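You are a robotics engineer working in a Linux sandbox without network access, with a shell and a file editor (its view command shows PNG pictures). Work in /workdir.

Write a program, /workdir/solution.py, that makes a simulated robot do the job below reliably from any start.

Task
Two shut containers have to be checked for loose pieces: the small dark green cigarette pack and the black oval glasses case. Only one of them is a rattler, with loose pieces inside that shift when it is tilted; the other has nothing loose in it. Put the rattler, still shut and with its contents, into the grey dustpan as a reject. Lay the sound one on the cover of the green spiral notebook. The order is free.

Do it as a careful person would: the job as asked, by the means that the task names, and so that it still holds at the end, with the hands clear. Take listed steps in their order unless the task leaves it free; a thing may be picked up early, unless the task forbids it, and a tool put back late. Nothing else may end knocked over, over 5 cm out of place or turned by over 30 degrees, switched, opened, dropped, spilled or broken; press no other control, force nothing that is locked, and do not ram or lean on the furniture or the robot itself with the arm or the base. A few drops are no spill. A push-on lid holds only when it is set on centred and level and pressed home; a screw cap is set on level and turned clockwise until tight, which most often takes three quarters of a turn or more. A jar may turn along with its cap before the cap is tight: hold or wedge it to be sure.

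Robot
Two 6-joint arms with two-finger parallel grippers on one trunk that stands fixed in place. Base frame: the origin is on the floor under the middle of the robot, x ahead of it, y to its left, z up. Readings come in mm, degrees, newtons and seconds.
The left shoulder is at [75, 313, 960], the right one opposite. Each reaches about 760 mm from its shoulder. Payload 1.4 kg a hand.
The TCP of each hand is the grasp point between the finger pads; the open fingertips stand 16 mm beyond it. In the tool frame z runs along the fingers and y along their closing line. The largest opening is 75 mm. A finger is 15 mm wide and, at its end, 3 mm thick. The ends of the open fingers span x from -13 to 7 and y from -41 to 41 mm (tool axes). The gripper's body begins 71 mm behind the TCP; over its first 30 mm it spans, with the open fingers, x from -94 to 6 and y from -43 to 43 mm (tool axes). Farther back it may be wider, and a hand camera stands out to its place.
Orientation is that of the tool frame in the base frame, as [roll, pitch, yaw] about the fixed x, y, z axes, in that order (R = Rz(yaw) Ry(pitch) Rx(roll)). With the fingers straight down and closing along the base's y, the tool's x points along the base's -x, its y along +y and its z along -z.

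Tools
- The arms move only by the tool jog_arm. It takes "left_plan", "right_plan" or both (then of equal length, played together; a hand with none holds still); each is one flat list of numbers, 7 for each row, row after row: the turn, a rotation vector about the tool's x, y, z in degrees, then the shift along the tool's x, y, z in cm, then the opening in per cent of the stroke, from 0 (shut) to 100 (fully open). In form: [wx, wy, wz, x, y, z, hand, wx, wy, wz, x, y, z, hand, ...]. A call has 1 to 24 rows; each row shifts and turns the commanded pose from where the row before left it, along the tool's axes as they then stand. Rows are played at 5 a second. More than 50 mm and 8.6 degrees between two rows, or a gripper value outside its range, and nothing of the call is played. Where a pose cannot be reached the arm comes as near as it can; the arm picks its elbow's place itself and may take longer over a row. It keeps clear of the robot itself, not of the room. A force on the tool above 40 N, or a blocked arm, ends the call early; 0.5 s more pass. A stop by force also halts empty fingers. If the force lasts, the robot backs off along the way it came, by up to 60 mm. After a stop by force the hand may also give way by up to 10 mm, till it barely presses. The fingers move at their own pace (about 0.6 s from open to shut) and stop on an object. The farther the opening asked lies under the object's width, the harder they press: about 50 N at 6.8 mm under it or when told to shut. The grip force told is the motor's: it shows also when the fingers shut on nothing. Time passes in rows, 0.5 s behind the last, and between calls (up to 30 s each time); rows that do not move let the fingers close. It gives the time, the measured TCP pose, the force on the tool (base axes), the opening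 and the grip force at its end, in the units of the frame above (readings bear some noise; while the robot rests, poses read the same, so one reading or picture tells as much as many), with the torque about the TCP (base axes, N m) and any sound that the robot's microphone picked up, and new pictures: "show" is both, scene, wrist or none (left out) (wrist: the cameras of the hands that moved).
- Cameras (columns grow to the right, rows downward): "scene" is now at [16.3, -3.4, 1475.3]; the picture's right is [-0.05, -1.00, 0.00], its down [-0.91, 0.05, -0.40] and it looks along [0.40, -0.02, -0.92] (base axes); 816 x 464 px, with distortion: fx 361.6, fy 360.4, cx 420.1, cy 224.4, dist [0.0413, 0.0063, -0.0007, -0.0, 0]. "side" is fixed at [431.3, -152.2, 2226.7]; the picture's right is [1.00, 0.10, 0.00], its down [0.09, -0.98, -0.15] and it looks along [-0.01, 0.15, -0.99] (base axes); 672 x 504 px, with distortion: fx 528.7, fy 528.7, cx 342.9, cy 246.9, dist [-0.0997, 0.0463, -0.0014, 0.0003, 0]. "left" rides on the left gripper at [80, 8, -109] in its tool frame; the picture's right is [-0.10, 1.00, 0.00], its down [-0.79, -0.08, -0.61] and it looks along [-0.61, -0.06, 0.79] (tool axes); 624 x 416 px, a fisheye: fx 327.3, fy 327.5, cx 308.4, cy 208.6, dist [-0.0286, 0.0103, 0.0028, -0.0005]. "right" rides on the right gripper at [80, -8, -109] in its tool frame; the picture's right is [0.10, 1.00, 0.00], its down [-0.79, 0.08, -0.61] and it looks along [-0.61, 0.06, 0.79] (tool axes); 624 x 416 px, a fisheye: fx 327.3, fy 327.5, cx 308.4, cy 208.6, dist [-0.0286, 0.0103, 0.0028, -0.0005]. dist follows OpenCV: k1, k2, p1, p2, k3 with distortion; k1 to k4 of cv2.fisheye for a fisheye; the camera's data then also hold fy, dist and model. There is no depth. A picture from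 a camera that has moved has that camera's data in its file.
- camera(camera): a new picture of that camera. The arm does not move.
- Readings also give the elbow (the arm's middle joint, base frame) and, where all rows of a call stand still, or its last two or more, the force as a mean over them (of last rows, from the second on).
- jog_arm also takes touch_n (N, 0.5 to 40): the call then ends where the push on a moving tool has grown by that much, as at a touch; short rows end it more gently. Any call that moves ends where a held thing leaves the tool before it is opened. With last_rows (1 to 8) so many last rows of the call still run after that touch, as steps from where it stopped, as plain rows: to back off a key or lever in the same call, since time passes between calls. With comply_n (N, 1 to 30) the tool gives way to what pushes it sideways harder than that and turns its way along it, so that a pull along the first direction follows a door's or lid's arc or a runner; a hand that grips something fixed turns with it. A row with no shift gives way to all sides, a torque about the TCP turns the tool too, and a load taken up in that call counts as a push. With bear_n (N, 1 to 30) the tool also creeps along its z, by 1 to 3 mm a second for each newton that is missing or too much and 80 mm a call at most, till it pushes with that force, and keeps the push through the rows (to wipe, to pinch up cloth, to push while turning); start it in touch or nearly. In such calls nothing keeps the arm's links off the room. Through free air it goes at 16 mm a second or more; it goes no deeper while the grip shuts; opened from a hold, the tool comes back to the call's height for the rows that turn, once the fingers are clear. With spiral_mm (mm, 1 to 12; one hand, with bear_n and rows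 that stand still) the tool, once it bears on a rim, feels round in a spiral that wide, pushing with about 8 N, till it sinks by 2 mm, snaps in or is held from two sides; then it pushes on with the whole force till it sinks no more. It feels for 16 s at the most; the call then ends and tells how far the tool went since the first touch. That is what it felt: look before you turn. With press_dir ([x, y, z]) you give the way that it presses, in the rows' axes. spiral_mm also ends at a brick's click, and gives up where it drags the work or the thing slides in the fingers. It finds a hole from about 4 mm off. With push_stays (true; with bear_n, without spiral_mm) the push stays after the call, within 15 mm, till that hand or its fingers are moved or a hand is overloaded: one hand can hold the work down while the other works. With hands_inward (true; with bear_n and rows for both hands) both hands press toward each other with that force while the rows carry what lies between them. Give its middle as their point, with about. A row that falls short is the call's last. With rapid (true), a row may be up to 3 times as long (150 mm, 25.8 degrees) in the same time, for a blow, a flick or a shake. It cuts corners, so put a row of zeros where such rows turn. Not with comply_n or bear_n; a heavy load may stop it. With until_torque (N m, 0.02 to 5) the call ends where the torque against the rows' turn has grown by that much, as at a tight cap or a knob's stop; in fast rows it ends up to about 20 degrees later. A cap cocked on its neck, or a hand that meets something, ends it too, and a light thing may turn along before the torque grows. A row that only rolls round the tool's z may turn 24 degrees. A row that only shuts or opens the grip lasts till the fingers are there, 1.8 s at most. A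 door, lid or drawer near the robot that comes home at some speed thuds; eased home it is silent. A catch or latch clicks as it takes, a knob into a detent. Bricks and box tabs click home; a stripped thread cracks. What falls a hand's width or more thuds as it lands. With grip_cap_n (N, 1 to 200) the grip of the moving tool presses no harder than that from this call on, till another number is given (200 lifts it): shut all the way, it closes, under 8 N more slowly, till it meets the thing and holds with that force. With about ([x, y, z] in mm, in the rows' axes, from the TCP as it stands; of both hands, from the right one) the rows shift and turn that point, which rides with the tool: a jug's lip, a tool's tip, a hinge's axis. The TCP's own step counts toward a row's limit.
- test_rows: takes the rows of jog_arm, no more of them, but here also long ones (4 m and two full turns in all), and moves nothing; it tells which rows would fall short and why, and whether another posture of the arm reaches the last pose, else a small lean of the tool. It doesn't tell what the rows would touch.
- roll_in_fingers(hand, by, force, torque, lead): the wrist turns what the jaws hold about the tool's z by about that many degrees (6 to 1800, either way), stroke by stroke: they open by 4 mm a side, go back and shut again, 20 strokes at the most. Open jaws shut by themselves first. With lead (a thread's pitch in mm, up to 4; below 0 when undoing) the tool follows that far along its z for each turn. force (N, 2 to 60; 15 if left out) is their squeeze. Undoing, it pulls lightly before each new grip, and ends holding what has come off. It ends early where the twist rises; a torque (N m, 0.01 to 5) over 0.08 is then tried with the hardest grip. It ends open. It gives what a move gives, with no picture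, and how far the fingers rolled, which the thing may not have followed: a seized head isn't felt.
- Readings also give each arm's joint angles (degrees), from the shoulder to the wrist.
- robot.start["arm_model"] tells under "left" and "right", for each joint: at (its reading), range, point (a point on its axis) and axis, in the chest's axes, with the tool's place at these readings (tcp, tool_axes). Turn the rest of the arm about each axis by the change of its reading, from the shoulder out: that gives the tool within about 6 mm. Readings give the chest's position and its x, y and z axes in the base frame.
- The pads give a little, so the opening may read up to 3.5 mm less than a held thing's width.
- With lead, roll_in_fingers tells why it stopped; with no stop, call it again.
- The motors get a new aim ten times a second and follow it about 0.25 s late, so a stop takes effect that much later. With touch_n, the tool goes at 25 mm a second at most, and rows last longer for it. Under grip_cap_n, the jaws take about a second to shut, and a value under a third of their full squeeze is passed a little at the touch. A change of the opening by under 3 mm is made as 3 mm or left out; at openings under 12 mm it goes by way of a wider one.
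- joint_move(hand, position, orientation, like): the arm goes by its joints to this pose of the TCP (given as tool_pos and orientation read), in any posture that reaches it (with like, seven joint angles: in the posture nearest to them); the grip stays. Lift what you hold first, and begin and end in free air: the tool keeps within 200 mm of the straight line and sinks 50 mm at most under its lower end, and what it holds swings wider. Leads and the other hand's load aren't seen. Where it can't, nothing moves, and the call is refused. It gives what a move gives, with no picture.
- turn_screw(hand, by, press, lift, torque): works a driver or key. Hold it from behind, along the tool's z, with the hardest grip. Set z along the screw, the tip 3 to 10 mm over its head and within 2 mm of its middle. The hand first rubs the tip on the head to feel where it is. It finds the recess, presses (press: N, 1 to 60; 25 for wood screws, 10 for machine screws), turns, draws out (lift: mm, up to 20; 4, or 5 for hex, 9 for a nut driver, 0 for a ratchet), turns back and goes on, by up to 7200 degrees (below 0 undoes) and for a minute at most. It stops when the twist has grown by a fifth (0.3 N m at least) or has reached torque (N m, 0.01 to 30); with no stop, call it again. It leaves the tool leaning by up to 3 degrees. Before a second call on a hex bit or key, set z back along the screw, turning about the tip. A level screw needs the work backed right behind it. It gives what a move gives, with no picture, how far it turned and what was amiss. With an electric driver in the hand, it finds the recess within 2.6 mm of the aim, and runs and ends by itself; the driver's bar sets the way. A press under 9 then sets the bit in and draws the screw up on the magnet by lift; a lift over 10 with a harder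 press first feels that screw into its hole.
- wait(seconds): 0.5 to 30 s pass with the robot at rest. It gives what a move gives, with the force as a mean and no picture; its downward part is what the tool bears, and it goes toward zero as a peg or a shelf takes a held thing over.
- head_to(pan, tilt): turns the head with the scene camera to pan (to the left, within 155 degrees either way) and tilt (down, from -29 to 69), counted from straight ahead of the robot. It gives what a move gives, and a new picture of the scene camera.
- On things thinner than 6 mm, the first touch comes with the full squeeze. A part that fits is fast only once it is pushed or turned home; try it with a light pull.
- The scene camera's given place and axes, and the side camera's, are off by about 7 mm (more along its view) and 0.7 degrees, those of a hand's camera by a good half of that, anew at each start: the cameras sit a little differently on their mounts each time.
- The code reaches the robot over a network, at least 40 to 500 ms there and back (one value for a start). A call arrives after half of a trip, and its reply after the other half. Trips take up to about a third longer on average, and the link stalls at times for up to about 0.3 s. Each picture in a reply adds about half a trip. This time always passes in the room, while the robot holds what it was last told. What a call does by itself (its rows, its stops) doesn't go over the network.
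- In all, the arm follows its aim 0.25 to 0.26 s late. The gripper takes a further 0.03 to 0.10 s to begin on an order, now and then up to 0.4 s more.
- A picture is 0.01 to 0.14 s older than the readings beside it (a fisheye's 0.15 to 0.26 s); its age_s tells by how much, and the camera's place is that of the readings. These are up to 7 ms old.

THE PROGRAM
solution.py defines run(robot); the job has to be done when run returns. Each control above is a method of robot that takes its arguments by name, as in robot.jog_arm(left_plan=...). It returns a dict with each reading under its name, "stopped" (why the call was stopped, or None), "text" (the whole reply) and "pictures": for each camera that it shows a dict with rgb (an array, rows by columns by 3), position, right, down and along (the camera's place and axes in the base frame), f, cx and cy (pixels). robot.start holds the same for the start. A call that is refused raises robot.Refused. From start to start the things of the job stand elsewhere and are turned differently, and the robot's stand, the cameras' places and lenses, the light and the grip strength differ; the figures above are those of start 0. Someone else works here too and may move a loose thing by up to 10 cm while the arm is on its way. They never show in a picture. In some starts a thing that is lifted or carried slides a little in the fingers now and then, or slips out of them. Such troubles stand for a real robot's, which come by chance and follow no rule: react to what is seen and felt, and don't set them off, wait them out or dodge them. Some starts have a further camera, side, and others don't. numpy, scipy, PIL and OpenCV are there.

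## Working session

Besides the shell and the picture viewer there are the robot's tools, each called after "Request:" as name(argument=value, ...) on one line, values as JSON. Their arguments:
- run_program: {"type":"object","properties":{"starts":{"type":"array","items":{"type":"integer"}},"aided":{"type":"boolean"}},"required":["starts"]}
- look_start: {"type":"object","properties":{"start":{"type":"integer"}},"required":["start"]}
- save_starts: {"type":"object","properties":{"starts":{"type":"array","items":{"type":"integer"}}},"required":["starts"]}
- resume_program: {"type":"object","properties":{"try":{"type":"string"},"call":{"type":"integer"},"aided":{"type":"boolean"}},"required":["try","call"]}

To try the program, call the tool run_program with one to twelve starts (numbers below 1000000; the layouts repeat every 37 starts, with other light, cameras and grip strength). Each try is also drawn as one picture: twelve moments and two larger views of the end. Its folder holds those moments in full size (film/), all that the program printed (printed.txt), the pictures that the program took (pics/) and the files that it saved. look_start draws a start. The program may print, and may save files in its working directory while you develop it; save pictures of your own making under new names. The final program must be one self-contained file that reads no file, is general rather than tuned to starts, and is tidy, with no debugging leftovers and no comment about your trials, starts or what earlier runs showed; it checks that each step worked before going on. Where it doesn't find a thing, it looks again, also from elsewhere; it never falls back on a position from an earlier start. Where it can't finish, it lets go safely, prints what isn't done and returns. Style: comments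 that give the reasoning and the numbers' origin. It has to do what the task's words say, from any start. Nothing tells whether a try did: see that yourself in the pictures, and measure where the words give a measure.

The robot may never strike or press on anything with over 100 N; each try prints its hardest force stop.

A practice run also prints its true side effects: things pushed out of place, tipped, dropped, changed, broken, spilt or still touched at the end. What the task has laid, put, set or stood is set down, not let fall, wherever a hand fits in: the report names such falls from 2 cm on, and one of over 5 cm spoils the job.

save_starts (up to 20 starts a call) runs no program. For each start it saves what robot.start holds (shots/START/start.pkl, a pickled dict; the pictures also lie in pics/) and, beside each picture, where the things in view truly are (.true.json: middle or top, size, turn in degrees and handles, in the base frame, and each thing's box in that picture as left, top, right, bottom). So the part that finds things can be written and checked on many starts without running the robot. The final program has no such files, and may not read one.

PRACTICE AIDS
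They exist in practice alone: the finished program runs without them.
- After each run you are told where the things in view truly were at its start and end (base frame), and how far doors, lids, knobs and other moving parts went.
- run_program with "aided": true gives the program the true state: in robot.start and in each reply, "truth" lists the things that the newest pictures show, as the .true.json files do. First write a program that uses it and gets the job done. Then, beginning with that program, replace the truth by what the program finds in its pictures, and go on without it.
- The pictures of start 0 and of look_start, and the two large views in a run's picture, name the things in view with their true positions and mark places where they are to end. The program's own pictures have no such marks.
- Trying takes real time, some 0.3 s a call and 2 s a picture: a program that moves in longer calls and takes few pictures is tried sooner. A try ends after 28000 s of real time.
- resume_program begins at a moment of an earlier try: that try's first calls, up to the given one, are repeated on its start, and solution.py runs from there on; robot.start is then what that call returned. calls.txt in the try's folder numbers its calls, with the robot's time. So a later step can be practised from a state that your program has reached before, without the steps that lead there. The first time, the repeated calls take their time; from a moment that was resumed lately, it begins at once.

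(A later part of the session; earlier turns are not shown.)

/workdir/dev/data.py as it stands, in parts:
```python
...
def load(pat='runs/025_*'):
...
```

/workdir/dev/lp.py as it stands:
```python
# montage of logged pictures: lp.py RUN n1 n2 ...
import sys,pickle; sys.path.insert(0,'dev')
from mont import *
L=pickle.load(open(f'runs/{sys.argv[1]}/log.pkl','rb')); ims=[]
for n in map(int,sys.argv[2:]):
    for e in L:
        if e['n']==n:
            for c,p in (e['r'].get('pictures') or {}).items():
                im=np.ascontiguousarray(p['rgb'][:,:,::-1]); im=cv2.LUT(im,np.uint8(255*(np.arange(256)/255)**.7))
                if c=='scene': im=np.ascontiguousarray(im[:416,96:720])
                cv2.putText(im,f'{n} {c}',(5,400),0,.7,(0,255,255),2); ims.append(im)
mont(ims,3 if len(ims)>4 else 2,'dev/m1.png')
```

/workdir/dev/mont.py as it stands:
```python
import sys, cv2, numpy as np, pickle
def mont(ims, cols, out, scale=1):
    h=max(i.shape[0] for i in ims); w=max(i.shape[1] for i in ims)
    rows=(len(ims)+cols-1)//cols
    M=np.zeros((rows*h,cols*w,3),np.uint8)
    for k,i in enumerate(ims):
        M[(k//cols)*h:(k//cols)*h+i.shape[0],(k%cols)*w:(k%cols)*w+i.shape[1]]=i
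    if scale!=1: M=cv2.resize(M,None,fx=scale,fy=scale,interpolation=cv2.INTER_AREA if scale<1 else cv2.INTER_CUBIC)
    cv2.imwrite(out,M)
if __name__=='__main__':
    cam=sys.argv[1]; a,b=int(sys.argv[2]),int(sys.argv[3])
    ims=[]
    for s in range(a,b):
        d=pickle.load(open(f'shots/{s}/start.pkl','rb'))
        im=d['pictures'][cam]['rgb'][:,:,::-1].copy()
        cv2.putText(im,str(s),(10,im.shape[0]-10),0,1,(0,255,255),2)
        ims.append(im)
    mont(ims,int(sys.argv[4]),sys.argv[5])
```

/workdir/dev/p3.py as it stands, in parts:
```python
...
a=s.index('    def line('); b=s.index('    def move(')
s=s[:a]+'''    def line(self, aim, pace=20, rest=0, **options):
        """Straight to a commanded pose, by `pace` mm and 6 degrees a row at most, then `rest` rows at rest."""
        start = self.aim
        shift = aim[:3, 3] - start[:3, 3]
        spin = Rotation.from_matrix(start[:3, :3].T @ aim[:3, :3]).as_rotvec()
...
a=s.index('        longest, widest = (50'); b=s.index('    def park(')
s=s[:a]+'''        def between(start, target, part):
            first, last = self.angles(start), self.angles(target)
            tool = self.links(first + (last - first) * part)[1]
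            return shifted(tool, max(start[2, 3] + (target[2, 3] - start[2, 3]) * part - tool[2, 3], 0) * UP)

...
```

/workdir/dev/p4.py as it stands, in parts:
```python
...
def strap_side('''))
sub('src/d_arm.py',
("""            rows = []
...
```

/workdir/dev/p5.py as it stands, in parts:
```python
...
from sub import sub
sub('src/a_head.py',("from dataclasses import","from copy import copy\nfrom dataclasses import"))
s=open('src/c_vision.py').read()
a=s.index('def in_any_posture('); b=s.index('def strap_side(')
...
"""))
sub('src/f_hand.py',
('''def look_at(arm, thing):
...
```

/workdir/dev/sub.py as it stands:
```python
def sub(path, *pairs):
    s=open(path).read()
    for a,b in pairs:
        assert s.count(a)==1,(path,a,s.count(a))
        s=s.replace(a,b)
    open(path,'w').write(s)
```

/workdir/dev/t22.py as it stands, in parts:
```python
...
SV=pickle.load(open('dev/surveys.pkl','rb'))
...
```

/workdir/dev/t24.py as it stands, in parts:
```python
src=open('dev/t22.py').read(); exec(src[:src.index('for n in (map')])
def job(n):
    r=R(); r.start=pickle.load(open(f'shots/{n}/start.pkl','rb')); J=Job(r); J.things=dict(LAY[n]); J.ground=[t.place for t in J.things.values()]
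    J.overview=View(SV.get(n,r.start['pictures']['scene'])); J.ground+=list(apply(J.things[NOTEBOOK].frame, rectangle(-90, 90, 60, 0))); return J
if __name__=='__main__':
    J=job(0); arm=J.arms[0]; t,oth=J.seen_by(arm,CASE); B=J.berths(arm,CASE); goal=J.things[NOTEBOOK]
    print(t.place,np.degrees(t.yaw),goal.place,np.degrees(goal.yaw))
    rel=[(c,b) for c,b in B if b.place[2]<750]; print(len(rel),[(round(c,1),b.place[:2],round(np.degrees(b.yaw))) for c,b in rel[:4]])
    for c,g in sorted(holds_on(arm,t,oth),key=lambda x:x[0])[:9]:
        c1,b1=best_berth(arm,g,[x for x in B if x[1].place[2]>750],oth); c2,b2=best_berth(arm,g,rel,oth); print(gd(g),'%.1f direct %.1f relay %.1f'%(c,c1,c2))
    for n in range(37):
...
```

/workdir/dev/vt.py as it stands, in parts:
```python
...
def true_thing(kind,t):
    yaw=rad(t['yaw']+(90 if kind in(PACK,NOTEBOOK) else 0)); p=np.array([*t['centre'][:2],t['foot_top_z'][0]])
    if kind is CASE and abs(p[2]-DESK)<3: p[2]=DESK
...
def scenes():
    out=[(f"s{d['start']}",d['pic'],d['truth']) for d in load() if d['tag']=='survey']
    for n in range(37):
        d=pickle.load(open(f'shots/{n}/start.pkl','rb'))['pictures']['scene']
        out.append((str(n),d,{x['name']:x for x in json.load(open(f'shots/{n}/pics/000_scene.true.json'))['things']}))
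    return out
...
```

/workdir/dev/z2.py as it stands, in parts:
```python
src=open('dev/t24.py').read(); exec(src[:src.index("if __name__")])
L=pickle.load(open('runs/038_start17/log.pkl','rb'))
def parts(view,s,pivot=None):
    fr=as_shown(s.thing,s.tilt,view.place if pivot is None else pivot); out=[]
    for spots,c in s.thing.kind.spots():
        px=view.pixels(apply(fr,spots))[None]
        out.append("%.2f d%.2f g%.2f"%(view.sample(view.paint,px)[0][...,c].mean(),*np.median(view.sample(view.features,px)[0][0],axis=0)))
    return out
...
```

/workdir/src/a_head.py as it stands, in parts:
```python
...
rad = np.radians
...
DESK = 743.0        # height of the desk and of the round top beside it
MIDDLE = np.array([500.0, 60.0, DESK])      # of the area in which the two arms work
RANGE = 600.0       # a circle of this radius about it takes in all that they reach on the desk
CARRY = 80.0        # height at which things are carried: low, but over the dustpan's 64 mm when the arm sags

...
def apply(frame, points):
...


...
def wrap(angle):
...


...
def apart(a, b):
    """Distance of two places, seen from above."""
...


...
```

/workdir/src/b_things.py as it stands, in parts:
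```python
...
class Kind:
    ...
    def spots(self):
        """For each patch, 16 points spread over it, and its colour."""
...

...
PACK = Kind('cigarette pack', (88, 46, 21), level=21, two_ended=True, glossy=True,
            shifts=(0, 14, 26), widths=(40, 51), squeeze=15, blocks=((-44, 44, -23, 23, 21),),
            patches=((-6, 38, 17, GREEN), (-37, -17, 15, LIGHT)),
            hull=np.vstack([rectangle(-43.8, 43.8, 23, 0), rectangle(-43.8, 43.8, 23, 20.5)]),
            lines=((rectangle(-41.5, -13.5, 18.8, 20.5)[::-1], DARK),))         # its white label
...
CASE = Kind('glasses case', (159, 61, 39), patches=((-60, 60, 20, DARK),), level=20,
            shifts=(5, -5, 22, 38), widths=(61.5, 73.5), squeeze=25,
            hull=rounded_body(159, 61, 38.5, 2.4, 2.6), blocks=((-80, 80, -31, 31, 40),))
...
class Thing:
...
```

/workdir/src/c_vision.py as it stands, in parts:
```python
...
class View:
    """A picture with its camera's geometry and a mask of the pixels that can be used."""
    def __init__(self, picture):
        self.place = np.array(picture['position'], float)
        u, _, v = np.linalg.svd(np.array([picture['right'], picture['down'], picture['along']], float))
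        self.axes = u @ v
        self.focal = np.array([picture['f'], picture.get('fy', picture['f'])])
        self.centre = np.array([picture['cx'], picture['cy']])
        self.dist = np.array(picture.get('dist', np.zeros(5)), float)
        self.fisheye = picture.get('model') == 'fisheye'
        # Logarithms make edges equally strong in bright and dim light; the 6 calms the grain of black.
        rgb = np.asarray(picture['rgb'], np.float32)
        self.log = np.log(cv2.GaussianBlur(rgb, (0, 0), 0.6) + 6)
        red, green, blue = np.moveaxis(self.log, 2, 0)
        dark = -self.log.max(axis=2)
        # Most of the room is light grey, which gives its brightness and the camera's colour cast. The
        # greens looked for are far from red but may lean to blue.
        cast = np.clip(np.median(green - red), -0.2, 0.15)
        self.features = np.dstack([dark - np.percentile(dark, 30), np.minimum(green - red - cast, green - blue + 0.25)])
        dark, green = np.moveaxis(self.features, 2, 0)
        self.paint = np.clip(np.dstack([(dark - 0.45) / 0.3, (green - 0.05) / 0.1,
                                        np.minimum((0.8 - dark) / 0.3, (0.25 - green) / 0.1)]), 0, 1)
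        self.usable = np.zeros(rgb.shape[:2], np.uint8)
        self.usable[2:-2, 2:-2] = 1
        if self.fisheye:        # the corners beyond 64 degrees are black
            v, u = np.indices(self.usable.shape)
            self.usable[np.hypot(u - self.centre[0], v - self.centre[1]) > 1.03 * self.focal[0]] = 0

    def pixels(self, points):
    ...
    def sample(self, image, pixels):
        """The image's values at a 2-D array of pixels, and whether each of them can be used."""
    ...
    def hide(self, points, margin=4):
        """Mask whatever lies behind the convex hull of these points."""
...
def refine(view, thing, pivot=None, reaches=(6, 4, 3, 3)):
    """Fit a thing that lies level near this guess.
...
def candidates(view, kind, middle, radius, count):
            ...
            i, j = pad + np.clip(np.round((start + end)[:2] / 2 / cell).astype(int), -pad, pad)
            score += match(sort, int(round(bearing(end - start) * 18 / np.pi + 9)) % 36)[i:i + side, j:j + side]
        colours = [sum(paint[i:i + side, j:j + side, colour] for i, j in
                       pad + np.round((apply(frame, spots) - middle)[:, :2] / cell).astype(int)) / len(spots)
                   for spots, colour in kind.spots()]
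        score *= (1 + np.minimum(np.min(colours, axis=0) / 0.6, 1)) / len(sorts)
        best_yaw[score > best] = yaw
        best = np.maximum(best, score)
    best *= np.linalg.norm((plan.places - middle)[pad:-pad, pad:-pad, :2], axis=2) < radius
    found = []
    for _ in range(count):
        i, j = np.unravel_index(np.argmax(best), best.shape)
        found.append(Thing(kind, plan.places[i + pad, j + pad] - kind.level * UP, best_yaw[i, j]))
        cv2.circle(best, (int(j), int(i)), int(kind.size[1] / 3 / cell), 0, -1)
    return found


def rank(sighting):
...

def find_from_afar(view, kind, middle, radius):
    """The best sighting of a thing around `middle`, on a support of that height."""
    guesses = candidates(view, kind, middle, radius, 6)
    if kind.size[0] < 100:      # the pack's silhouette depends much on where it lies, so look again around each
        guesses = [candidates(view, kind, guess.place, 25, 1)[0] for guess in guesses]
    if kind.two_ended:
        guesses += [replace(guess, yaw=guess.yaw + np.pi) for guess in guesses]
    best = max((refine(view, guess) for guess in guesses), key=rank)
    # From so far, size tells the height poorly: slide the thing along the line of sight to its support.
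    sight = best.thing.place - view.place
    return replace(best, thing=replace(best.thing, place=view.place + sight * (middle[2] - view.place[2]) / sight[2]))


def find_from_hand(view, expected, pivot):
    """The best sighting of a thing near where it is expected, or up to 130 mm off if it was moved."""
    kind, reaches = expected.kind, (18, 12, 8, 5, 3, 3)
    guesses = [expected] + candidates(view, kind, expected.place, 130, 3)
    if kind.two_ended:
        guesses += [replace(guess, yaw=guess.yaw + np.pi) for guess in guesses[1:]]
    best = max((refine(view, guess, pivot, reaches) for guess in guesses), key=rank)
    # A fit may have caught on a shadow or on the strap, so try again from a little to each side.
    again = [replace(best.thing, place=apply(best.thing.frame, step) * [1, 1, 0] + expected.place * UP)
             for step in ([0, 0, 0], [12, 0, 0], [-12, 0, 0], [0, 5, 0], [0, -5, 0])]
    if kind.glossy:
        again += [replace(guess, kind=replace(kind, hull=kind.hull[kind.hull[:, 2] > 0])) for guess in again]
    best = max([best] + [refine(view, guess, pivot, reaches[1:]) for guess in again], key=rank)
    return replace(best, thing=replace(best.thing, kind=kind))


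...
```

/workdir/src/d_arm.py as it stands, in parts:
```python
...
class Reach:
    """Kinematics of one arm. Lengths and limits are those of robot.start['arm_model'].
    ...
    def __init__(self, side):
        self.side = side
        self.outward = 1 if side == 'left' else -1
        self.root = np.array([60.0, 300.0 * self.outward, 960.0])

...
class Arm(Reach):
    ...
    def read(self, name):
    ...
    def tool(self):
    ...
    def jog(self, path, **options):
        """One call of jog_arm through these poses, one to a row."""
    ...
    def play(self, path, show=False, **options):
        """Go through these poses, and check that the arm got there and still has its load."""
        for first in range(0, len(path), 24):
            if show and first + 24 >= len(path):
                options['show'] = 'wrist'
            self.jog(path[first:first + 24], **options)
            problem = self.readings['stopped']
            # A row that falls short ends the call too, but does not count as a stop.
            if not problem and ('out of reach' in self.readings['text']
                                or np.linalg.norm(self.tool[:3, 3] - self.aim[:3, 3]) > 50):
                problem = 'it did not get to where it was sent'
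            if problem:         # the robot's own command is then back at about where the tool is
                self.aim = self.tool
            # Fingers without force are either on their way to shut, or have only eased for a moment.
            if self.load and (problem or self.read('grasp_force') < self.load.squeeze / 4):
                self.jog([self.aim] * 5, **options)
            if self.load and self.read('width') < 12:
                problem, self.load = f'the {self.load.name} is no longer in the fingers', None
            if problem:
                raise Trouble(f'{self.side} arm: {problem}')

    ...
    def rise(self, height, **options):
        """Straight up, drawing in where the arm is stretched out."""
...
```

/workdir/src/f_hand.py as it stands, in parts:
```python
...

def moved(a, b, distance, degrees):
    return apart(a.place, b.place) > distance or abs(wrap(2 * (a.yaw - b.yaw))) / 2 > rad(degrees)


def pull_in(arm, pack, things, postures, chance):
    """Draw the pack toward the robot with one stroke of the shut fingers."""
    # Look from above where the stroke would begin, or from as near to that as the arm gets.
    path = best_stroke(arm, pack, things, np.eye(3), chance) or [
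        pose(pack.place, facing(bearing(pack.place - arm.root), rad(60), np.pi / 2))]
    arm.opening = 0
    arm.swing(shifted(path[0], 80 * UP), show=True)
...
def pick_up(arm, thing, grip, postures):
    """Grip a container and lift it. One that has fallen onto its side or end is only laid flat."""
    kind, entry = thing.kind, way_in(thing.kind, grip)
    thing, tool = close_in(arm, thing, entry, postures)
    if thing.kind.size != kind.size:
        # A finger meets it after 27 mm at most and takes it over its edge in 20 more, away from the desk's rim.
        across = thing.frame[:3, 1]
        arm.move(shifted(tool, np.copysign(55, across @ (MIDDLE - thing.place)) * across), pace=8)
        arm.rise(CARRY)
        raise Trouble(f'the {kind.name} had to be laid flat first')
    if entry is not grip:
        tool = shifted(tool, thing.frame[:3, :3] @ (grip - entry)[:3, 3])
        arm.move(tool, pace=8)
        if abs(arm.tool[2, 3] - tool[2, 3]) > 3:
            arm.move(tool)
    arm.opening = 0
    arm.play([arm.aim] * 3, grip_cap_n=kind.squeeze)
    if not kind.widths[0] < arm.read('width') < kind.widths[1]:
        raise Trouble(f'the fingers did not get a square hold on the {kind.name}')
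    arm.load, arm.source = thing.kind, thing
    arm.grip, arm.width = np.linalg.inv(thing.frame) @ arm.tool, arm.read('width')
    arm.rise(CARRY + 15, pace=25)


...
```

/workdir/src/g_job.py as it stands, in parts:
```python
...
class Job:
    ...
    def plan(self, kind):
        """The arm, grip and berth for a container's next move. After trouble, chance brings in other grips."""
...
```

View /workdir/dev/m1.png

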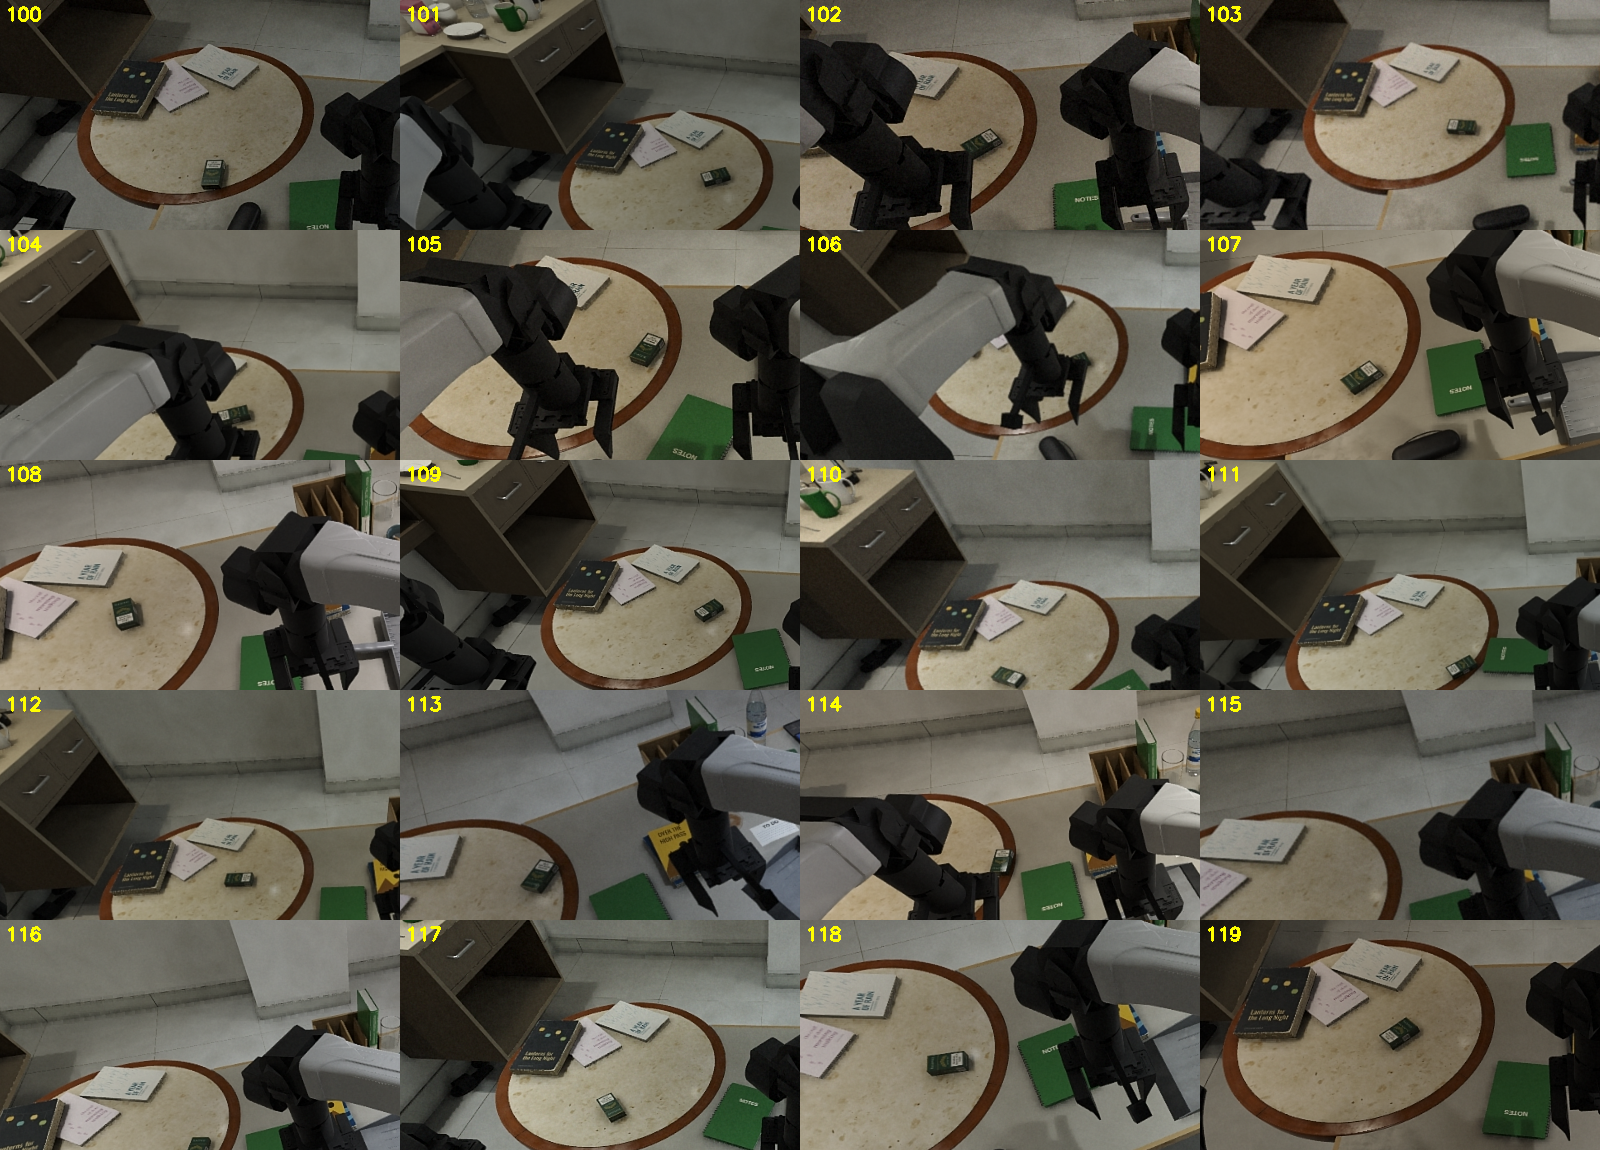

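```bash
cd /workdir; nproc; cat > dev/t27.py <<'E'
src=open('dev/t24.py').read(); exec(src[:src.index("if __name__")])
from multiprocessing import Pool
cv2.setNumThreads(1)
roots=[Reach('left').root,Reach('right').root]
def one(n):
    out=[]
    for K in (PACK,CASE):
        v=View(SV[n]); s=find_from_afar(v,K,MIDDLE,RANGE); out.append('%s %.2f e%.0f'%(K.name[0],rank(s),apart(s.thing.place,LAY[n][K].place)))
        v.hide(apply(LAY[n][K].frame,K.hull),14)
        for i in range(2):
            s=find_from_afar(v,K,MIDDLE,RANGE); out.append('%.2f%s r%.0f'%(rank(s),s.thing.place[:2],min(apart(s.thing.place,r) for r in roots))); v.hide(apply(s.thing.frame,K.hull),6)
        out.append('|')
    return n,out
with Pool(4) as p:
    for n,o in p.imap(one,sorted(SV)): print(n,*o,flush=True)
E
OMP_NUM_THREADS=1 python dev/t27.py
```

```text
2
0 c 0.88 e19 0.54[ 949. -347.] r890 0.49[ 808. -445.] r762 | g 0.98 e15 0.72[ 979. -311.] r919 0.50[ 153. -405.] r140 |
1 c 0.93 e26 0.32[674. -94.] r648 0.24[ 111. -344.] r67 | g 1.00 e20 0.50[ 70. 397.] r97 0.45[ 420. -394.] r372 |
3 c 0.62 e12 0.60[ 950. -312.] r890 0.47[ 789. -402.] r736 | g 1.00 e7 0.73[ 956. -267.] r897 0.58[742. 233.] r685 |
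4 c 0.98 e38 0.67[ 949. -375.] r892 0.50[ 780. -462.] r738 | g 0.99 e27 0.73[ 954. -329.] r894 0.43[ 396. -152.] r367 |
5 c 0.95 e10 0.57[ 920. -373.] r863 0.49[ 759. -459.] r717 | g 0.98 e11 0.72[ 929. -328.] r869 0.59[1047. -199.] r992 |
8 c 0.98 e13 0.64[ 914. -386.] r858 0.57[ 750. -472.] r711 | g 0.99 e8 0.82[1047. -210.] r991 0.75[ 919. -340.] r860 |
9 c 0.84 e11 0.51[ 803. -459.] r760 0.59[ 957. -366.] r900 | g 1.00 e12 0.73[ 973. -325.] r913 0.42[ 425. -155.] r393 |
12 c 0.96 e25 0.62[ 887. -326.] r827 0.54[ 733. -418.] r683 | g 0.96 e21 0.74[ 897. -283.] r837 0.60[1004. -154.] r955 |
14 c 0.84 e12 0.44[ 866. -422.] r815 0.34[715. 139.] r675 | g 1.00 e7 0.44[ 144. -413.] r141 0.43[ 510. -364.] r454 |
16 c 0.86 e20 0.29[ 802. -120.] r763 0.27[ 706. -203.] r653 | g 1.00 e12 0.70[ 507. -188.] r461 0.70[344. -21.] r398 |
18 c 0.98 e10 0.50[ 812. -456.] r768 0.25[ 960. -320.] r900 | g 0.98 e8 0.76[ 981. -323.] r922 0.42[ 431. -221.] r379 |
19 c 0.97 e8 0.72[ 980. -321.] r921 0.49[ 815. -414.] r764 | g 0.99 e3 0.75[ 989. -276.] r930 0.43[473. -99.] r460 |
21 c 0.96 e20 0.67[ 952. -375.] r895 0.49[ 792. -460.] r749 | g 1.00 e12 0.77[ 959. -331.] r899 0.55[1061. -199.] r1006 |
25 c 0.93 e20 0.45[ 783. -482.] r746 0.27[ 917. -394.] r862 | g 1.00 e13 0.47[ 484. -433.] r444 0.45[787. 304.] r727 |
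34 c 0.85 e35 0.41[ 824. -448.] r778 0.24[ 937. -361.] r879 | g 0.97 e24 0.52[786. 356.] r728 0.43[157. 439.] r169 |
```

```bash
cd /workdir; cat > dev/t28.py <<'E'
# the pack in all saved pictures of the head: crop, rank, colours
src=open('dev/t24.py').read(); exec(src[:src.index("if __name__")])
from mont import *
P=[(f's{n}',SV[n],LAY[n][PACK]) for n in sorted(SV)]
for n in sorted(map(int,os.listdir('shots'))):
    t={x['name']:x for x in json.load(open(f'shots/{n}/pics/000_scene.true.json'))['things']}
    if PACK.name in t: P.append((str(n),pickle.load(open(f'shots/{n}/start.pkl','rb'))['pictures']['scene'],true_thing(PACK,t[PACK.name])))
L=pickle.load(open('runs/038_start17/log.pkl','rb'))
P+=[('g%d'%e['n'],e['r']['pictures']['scene'],Thing(PACK,np.array([490,420,DESK]),rad(33))) for e in L if e['n'] in (15,16,17)]
ims=[]
for name,p,t in P:
    v=View(p); s=find_from_afar(v,PACK,t.place,60); fr=s.thing.frame
    u,w=v.pixels(t.place).astype(int); im=np.pad(p['rgb'],((40,40),(40,40),(0,0)))[w+10:w+70,u+10:u+70,::-1]
    if im.shape[:2]!=(60,60): continue
    im=cv2.resize(im,(150,150),interpolation=cv2.INTER_CUBIC); im=cv2.LUT(im,np.uint8(255*(np.arange(256)/255)**.7))
    f=np.median(v.sample(v.features,v.pixels(apply(fr,PACK.spots()[0][0]))[None])[0][0],axis=0)
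    cv2.putText(im,f'{name} {rank(s):.2f}',(2,14),0,.5,(0,0,255),2); cv2.putText(im,'d%.2f g%.2f'%tuple(f),(2,144),0,.5,(255,0,0),2); ims.append(im)
mont(ims,10,'dev/m1.png')
E
sed -i '1a import os' dev/t28.py; OMP_NUM_THREADS=1 python dev/t28.py
```

```text
(no output)
```

View /workdir/dev/m1.png

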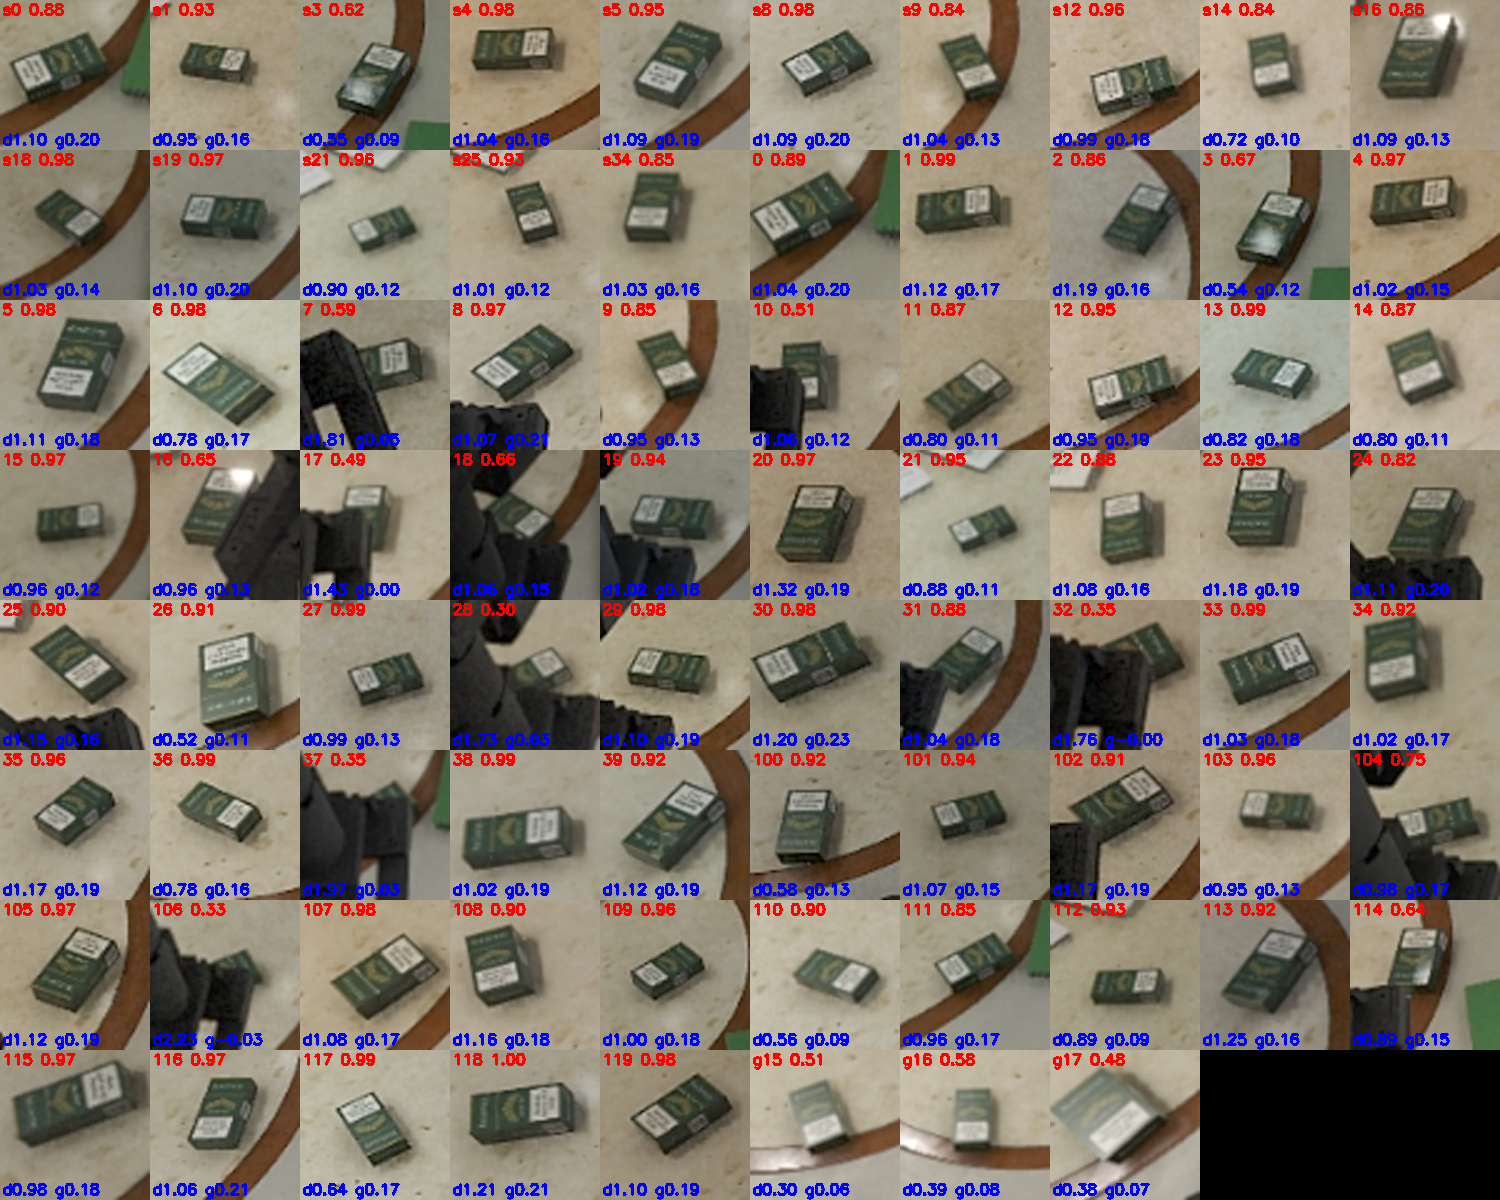

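```bash
cd /workdir; cat dev/short.py; python - <<'E'
import pickle,numpy as np
L=pickle.load(open('runs/038_start5/log.pkl','rb'))
for e in L:
    if e['n'] in (22,23,24,25):
        print(e['n'],np.round(np.reshape(e['k']['left_plan'],(-1,7)),1)[:3].tolist(),e['r']['stopped'],'|',e['r']['text'][:420].replace('\n',' '),'\n',e['r']['left_joint angles'])
E
python dev/lp.py 038_start5 17 18 19 26; grep -h "see pack" runs/03[3-6]*/trace.txt | awk '{print}' | grep -E "TRUE \[[0-9]+ -[0-9]+ " | cut -c1-100 | tail -40
```

```text
import pickle,sys
for run in sys.argv[1:]:
    for e in pickle.load(open(f'runs/{run}/log.pkl','rb')):
        for t in e['r'].get('text','').split('\n'):
            if 'out of reach' in t: print(run,e['n'],e['ph'],t.split('can: ')[1][:150],e['r'][e['side']+'_tool_pos'],e['r'][e['side']+'_joint angles'])
22 [[0.0, 0.0, -0.0, -0.7, -0.0, 0.3, 100.0], [0.0, 0.0, -0.0, -0.7, -0.0, 0.3, 100.0], [0.0, 0.0, -0.0, -0.7, -0.0, 0.3, 100.0]] None | time_s: 43.4 left_tool_pos: [512.5, 485.1, 757.3] left_orientation: [-179.6, 12.7, 172.4] left_contact_force: [-15.3, -2.4, 10.4] left_moment: [-0.18, 0.15, -0.26] left_width: 72.5 left_grasp_force: 0.6 left_joint angles: [-22.0, 59.1, 0.0, 66.4, 43.6, 83.4, -29.0] left_elbow: [289.0, 392.1, 1095.0] right_tool_pos: [145.4, -569.2, 999.6] right_orientation: [-179.6, 1.8, 107.8] right_contact_force: [0.1, -1.1, 0.3] ri 
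 [-22.0, 59.1, 0.0, 66.4, 43.6, 83.4, -29.0]
23 [[-0.4, -3.1, 0.3, -1.4, -0.1, 0.8, 100.0], [-0.4, -3.1, 0.3, -1.4, -0.1, 0.8, 100.0]] None | time_s: 44.4 left_tool_pos: [527.4, 482.4, 756.7] left_orientation: [-179.7, 15.1, 173.0] left_contact_force: [-17.1, -1.3, 16.3] left_moment: [-0.46, 0.39, -0.41] left_width: 72.4 left_grasp_force: 0.0 left_joint angles: [-21.4, 60.1, 0.0, 64.7, 41.9, 82.6, -27.6] left_elbow: [291.9, 390.9, 1092.1] right_tool_pos: [145.4, -569.1, 999.6] right_orientation: [-179.6, 1.8, 107.8] right_contact_force: [1.0, -1.5, -0.1] r 
 [-21.4, 60.1, 0.0, 64.7, 41.9, 82.6, -27.6]
24 [[0.0, 0.0, 0.0, -0.5, -0.0, -1.8, 100.0], [0.0, 0.0, 0.0, -0.5, -0.0, -1.8, 100.0], [0.0, 0.0, 0.0, -0.5, -0.0, -1.8, 100.0]] None | time_s: 46.1 left_tool_pos: [554.8, 469.0, 835.3] left_orientation: [178.5, 23.7, 170.7] left_contact_force: [-3.0, -0.2, -3.4] left_moment: [0.09, -0.08, -0.09] left_width: 75.0 left_grasp_force: 0.0 left_joint angles: [-19.9, 50.6, 0.0, 65.4, 42.3, 80.0, -26.9] left_elbow: [271.0, 376.0, 1127.9] right_tool_pos: [145.5, -569.1, 999.6] right_orientation: [-179.6, 1.8, 107.8] right_contact_force: [0.5, -1.2, 0.1] righ 
 [-19.9, 50.6, 0.0, 65.4, 42.3, 80.0, -26.9]
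25 [[-1.8, 1.6, -9.7, 4.0, 3.4, -3.5, 100.0], [-1.7, 1.5, -9.8, 4.0, 3.4, -3.2, 100.0], [-1.6, 1.4, -9.8, 3.9, 3.3, -2.9, 100.0]] None | time_s: 48.5 left_tool_pos: [161.2, 567.4, 912.6] left_orientation: [-170.6, 5.8, -108.8] left_contact_force: [1.3, 4.0, -1.2] left_moment: [0.07, 0.0, 0.03] left_width: 75.0 left_grasp_force: 0.2 left_joint angles: [-74.4, 9.4, 0.0, 109.6, 55.7, 80.3, -3.2] left_elbow: [77.0, 360.9, 1219.8] right_tool_pos: [145.5, -569.1, 999.6] right_orientation: [-179.6, 1.8, 107.8] right_contact_force: [0.5, -1.1, 0.5] right_mome 
 [-74.4, 9.4, 0.0, 109.6, 55.7, 80.3, -3.2]
   see pack [423 -5 743] -2 q0.80 s1.00 [0.0 0.0] TRUE [412 -9 753] -92.0 t0
   see pack [423 -7 746] -1 q0.89 s1.00 [0.1 -2.5] TRUE [412 -9 753] -92.0 t0
   see pack [421 -8 745] -0 q0.92 s1.00 [-0.3 -2.9] TRUE [412 -9 753] -92.0 t0
   see pack [420 -8 744] -0 q0.94 s1.00 [0.0 -2.5] TRUE [412 -9 753] -92.0 t0
   see pack [420 -345 743] -13 q0.80 s1.00 [0.0 0.0] TRUE [406 -343 757] -104.0 t0
   see pack [403 -124 743] -90 q0.90 s1.00 [0.0 0.0] TRUE [391 -108 753] -180.0 t0
   see pack [389 -126 751] -88 q0.77 s1.00 [0.0 -0.8] TRUE [391 -108 753] -180.0 t0
   see pack [390 -122 746] -87 q0.81 s1.00 [-0.5 -0.3] TRUE [391 -108 753] -180.0 t0
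   see pack [392 -117 742] -88 q0.91 s1.00 [0.4 -1.9] TRUE [391 -108 753] -180.0 t0
   see pack [442 -364 743] 163 q0.72 s1.00 [0.0 0.0] TRUE [433 -351 757] 72.0 t0
   see pack [416 -68 743] -1 q0.82 s1.00 [0.0 0.0] TRUE [415 -62 753] -90.0 t0
   see pack [426 -57 748] 4 q0.93 s1.00 [0.5 -0.8] TRUE [415 -62 753] -90.0 t0
   see pack [424 -59 747] 4 q0.93 s1.00 [0.7 -1.2] TRUE [415 -62 753] -90.0 t0
   see pack [423 -59 746] 4 q0.92 s1.00 [0.6 -0.7] TRUE [415 -62 753] -90.0 t0
   see pack [474 -274 743] -20 q0.81 s1.00 [0.0 0.0] TRUE [472 -267 757] -109.0 t0
   see pack [401 -94 743] -90 q0.89 s1.00 [0.0 0.0] TRUE [391 -109 753] 180.0 t0
   see pack [395 -117 748] -86 q0.90 s1.00 [0.2 -0.2] TRUE [391 -109 753] 180.0 t0
   see pack [395 -112 744] -86 q0.80 s1.00 [1.0 -1.3] TRUE [391 -109 753] 180.0 t0
   see pack [395 -112 744] -86 q0.75 s1.00 [1.2 -1.3] TRUE [391 -109 753] 180.0 t0
   see pack [439 -356 743] 179 q0.73 s1.00 [0.0 0.0] TRUE [433 -373 757] 89.0 t0
   see pack [373 -80 743] -2 q0.80 s1.00 [0.0 0.0] TRUE [358 -80 753] -92.0 t0
   see pack [364 -69 748] -4 q0.89 s1.00 [-1.3 -1.0] TRUE [358 -80 753] -92.0 t0
   see pack [363 -69 747] -4 q0.84 s1.00 [-1.4 -0.7] TRUE [358 -80 753] -92.0 t0
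   see pack [361 -71 747] -4 q0.85 s1.00 [-2.2 -0.7] TRUE [358 -80 753] -92.0 t0
   see pack [433 -248 743] 1 q0.79 s1.00 [0.0 0.0] TRUE [416 -248 758] -89.0 t0
```

View /workdir/dev/m1.png

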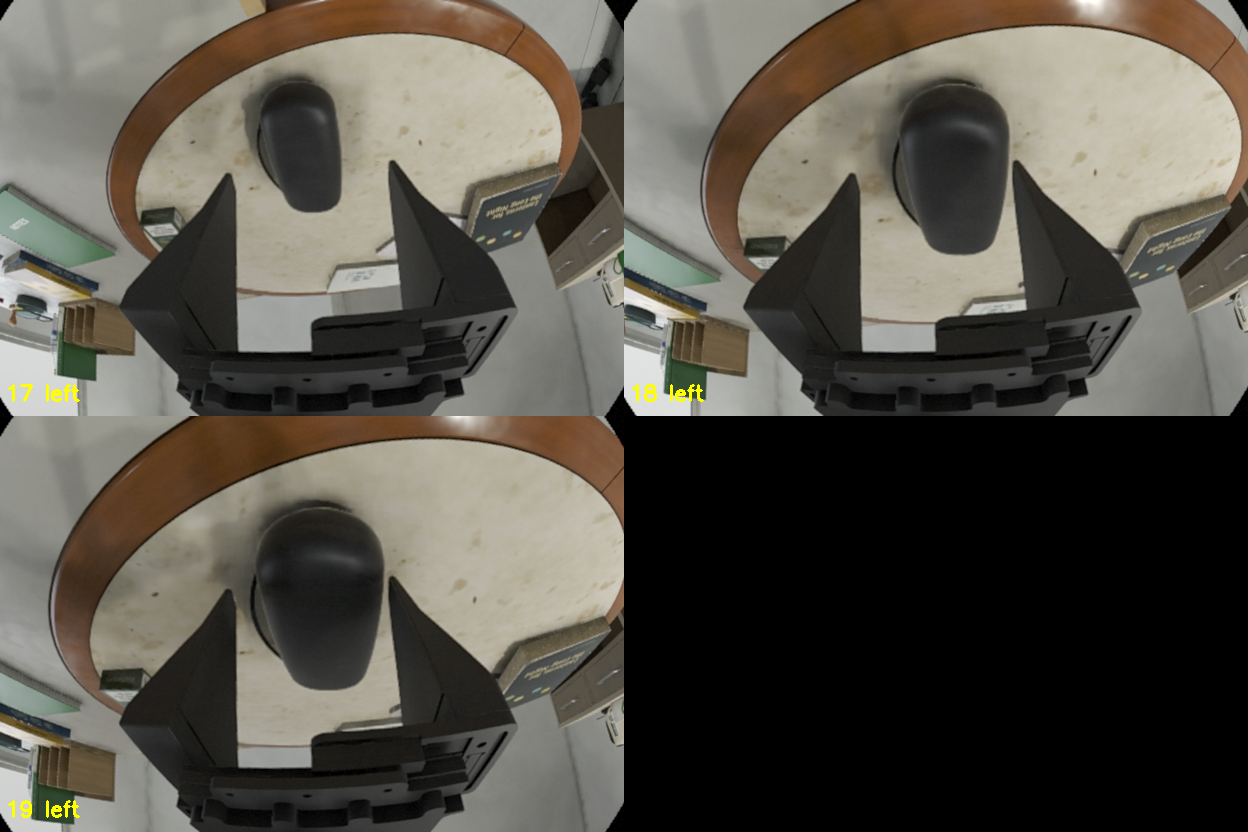

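```bash
cd /workdir; cat dev/sub.py; grep -h "see dustpan\|see notebook" runs/03[1-8]*/trace.txt | awk '{for(i=1;i<=NF;i++) if($i ~ /^q[0-9]/) print $2, $i, $(i+1)}' | grep "s1.00" | sort | awk '{a[$1]=a[$1]" "$2} END{for(k in a) print k, substr(a[k],1,300)}'
python - <<'E'
import sys; sys.path.insert(0,'dev')
from sub import sub
sub('src/a_head.py',
("""MIDDLE = np.array([500.0, 60.0, DESK])      # of the area in which the two arms work
RANGE = 600.0       # a circle of this radius about it takes in all that they reach on the desk
""","""ROOTS = {'left': np.array([60.0, 300.0, 960.0]), 'right': np.array([60.0, -300.0, 960.0])}     # the first joints
REACH = 770.0       # from there to the farthest place on the desk that the fingertips touch, and the head's error
MIDDLE = np.array([500.0, 60.0, DESK])      # of the area in which the two arms work
RANGE = 600.0       # a circle of this radius about it takes in that area
"""))
sub('src/d_arm.py',
("np.array([60.0, 300.0 * self.outward, 960.0])","ROOTS[side]"),
("""            if not problem and ('out of reach' in self.readings['text']
                                or np.linalg.norm(self.tool[:3, 3] - self.aim[:3, 3]) > 50):
                problem = 'it did not get to where it was sent'
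""","""            if not problem and 'out of reach' in self.readings['text']:
                problem = 'it did not get to where it was sent'
            if not problem and np.linalg.norm(self.tool[:3, 3] - self.aim[:3, 3]) > 50:
                problem = 'something holds it back'
                self.jog([self.tool], rapid=True)
"""))
sub('src/c_vision.py',
("""        self.paint = np.clip(np.dstack([(dark - 0.45) / 0.3, (green - 0.05) / 0.1,
                                        np.minimum((0.8 - dark) / 0.3, (0.25 - green) / 0.1)]), 0, 1)
""","""        # Glare adds white to the glossy pack, which thins its green as much as it lightens it.
        unglared = green * np.exp(np.clip(0.8 - dark, 0, 0.5))
        self.paint = np.clip(np.dstack([(dark - 0.45) / 0.3, (unglared - 0.05) / 0.1,
                                        np.minimum((0.8 - dark) / 0.3, (0.25 - green) / 0.1)]), 0, 1)
"""),
("""    best *= np.linalg.norm((plan.places - middle)[pad:-pad, pad:-pad, :2], axis=2) < radius
""","""    # What stands upright at the desk's back, such as a book's spine, can look like a container lying far behind it.
    to_middle, *to_roots = (np.linalg.norm((plan.places - centre)[pad:-pad, pad:-pad, :2], axis=2)
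                            for centre in (middle, *ROOTS.values()))
    best *= (to_middle < radius) & (np.minimum(*to_roots) < REACH + kind.size[1] / 2)
"""),
("""def find_from_afar(view, kind, middle, radius):""",
'''def moved(a, b, distance, degrees):
    return apart(a.place, b.place) > distance or abs(wrap(2 * (a.yaw - b.yaw))) / 2 > rad(degrees)


def favoured(sighting, expected):
    """A sighting needs less proof where the thing is expected: glare or a dark ground may hide half of it."""
    return sighting if moved(sighting.thing, expected, 45, 20) else replace(sighting, quality=1.35 * sighting.quality)


def find_from_afar(view, kind, middle, radius):'''),
("""    best = max((refine(view, guess, pivot, reaches) for guess in guesses), key=rank)
""","""    best = max((favoured(refine(view, guess, pivot, reaches), expected) for guess in guesses), key=rank)
"""),
("""    best = max([best] + [refine(view, guess, pivot, reaches[1:]) for guess in again], key=rank)
""","""    best = max([best] + [favoured(refine(view, guess, pivot, reaches[1:]), expected) for guess in again], key=rank)
"""))
sub('src/f_hand.py',
('''def moved(a, b, distance, degrees):
    return apart(a.place, b.place) > distance or abs(wrap(2 * (a.yaw - b.yaw))) / 2 > rad(degrees)


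''',''),
("""        if abs(arm.tool[2, 3] - tool[2, 3]) > 3:
""","""        if apart(arm.tool[:3, 3], tool[:3, 3]) > 14:        # the tips drag on the desk, so take the weight off them
            arm.rise(arm.tool[2, 3] - arm.aim[2, 3] + 2)
        elif abs(arm.tool[2, 3] - tool[2, 3]) > 3:
"""))
E
```

```text
def sub(path, *pairs):
    s=open(path).read()
    for a,b in pairs:
        assert s.count(a)==1,(path,a,s.count(a))
        s=s.replace(a,b)
    open(path,'w').write(s)
notebook  q0.78 q0.79 q0.79 q0.79 q0.79 q0.82 q0.88 q0.88 q0.88 q0.89 q0.90 q0.90 q0.90 q0.90 q0.90 q0.90 q0.91 q0.91 q0.91 q0.91 q0.91 q0.91 q0.93 q0.93 q0.93 q0.93 q0.93 q0.93 q0.93 q0.93 q0.94 q0.94 q0.94 q0.94 q0.94 q0.94 q0.94 q0.94 q0.94 q0.94 q0.94 q0.95 q0.95 q0.95 q0.95 q0.95 q0.95 q0.96 q0.97 q0.97
dustpan  q0.73 q0.73 q0.73 q0.73 q0.73 q0.73 q0.73 q0.73 q0.73 q0.73 q0.73 q0.73 q0.73 q0.73 q0.73 q0.73 q0.73 q0.74 q0.74 q0.74 q0.74 q0.74 q0.74 q0.74 q0.74 q0.77 q0.77 q0.77 q0.77 q0.77 q0.78 q0.78 q0.78 q0.78 q0.78 q0.78 q0.78 q0.78 q0.78 q0.79 q0.79 q0.79 q0.79 q0.79 q0.79 q0.79 q0.79 q0.79 q0.79 q0.79
```

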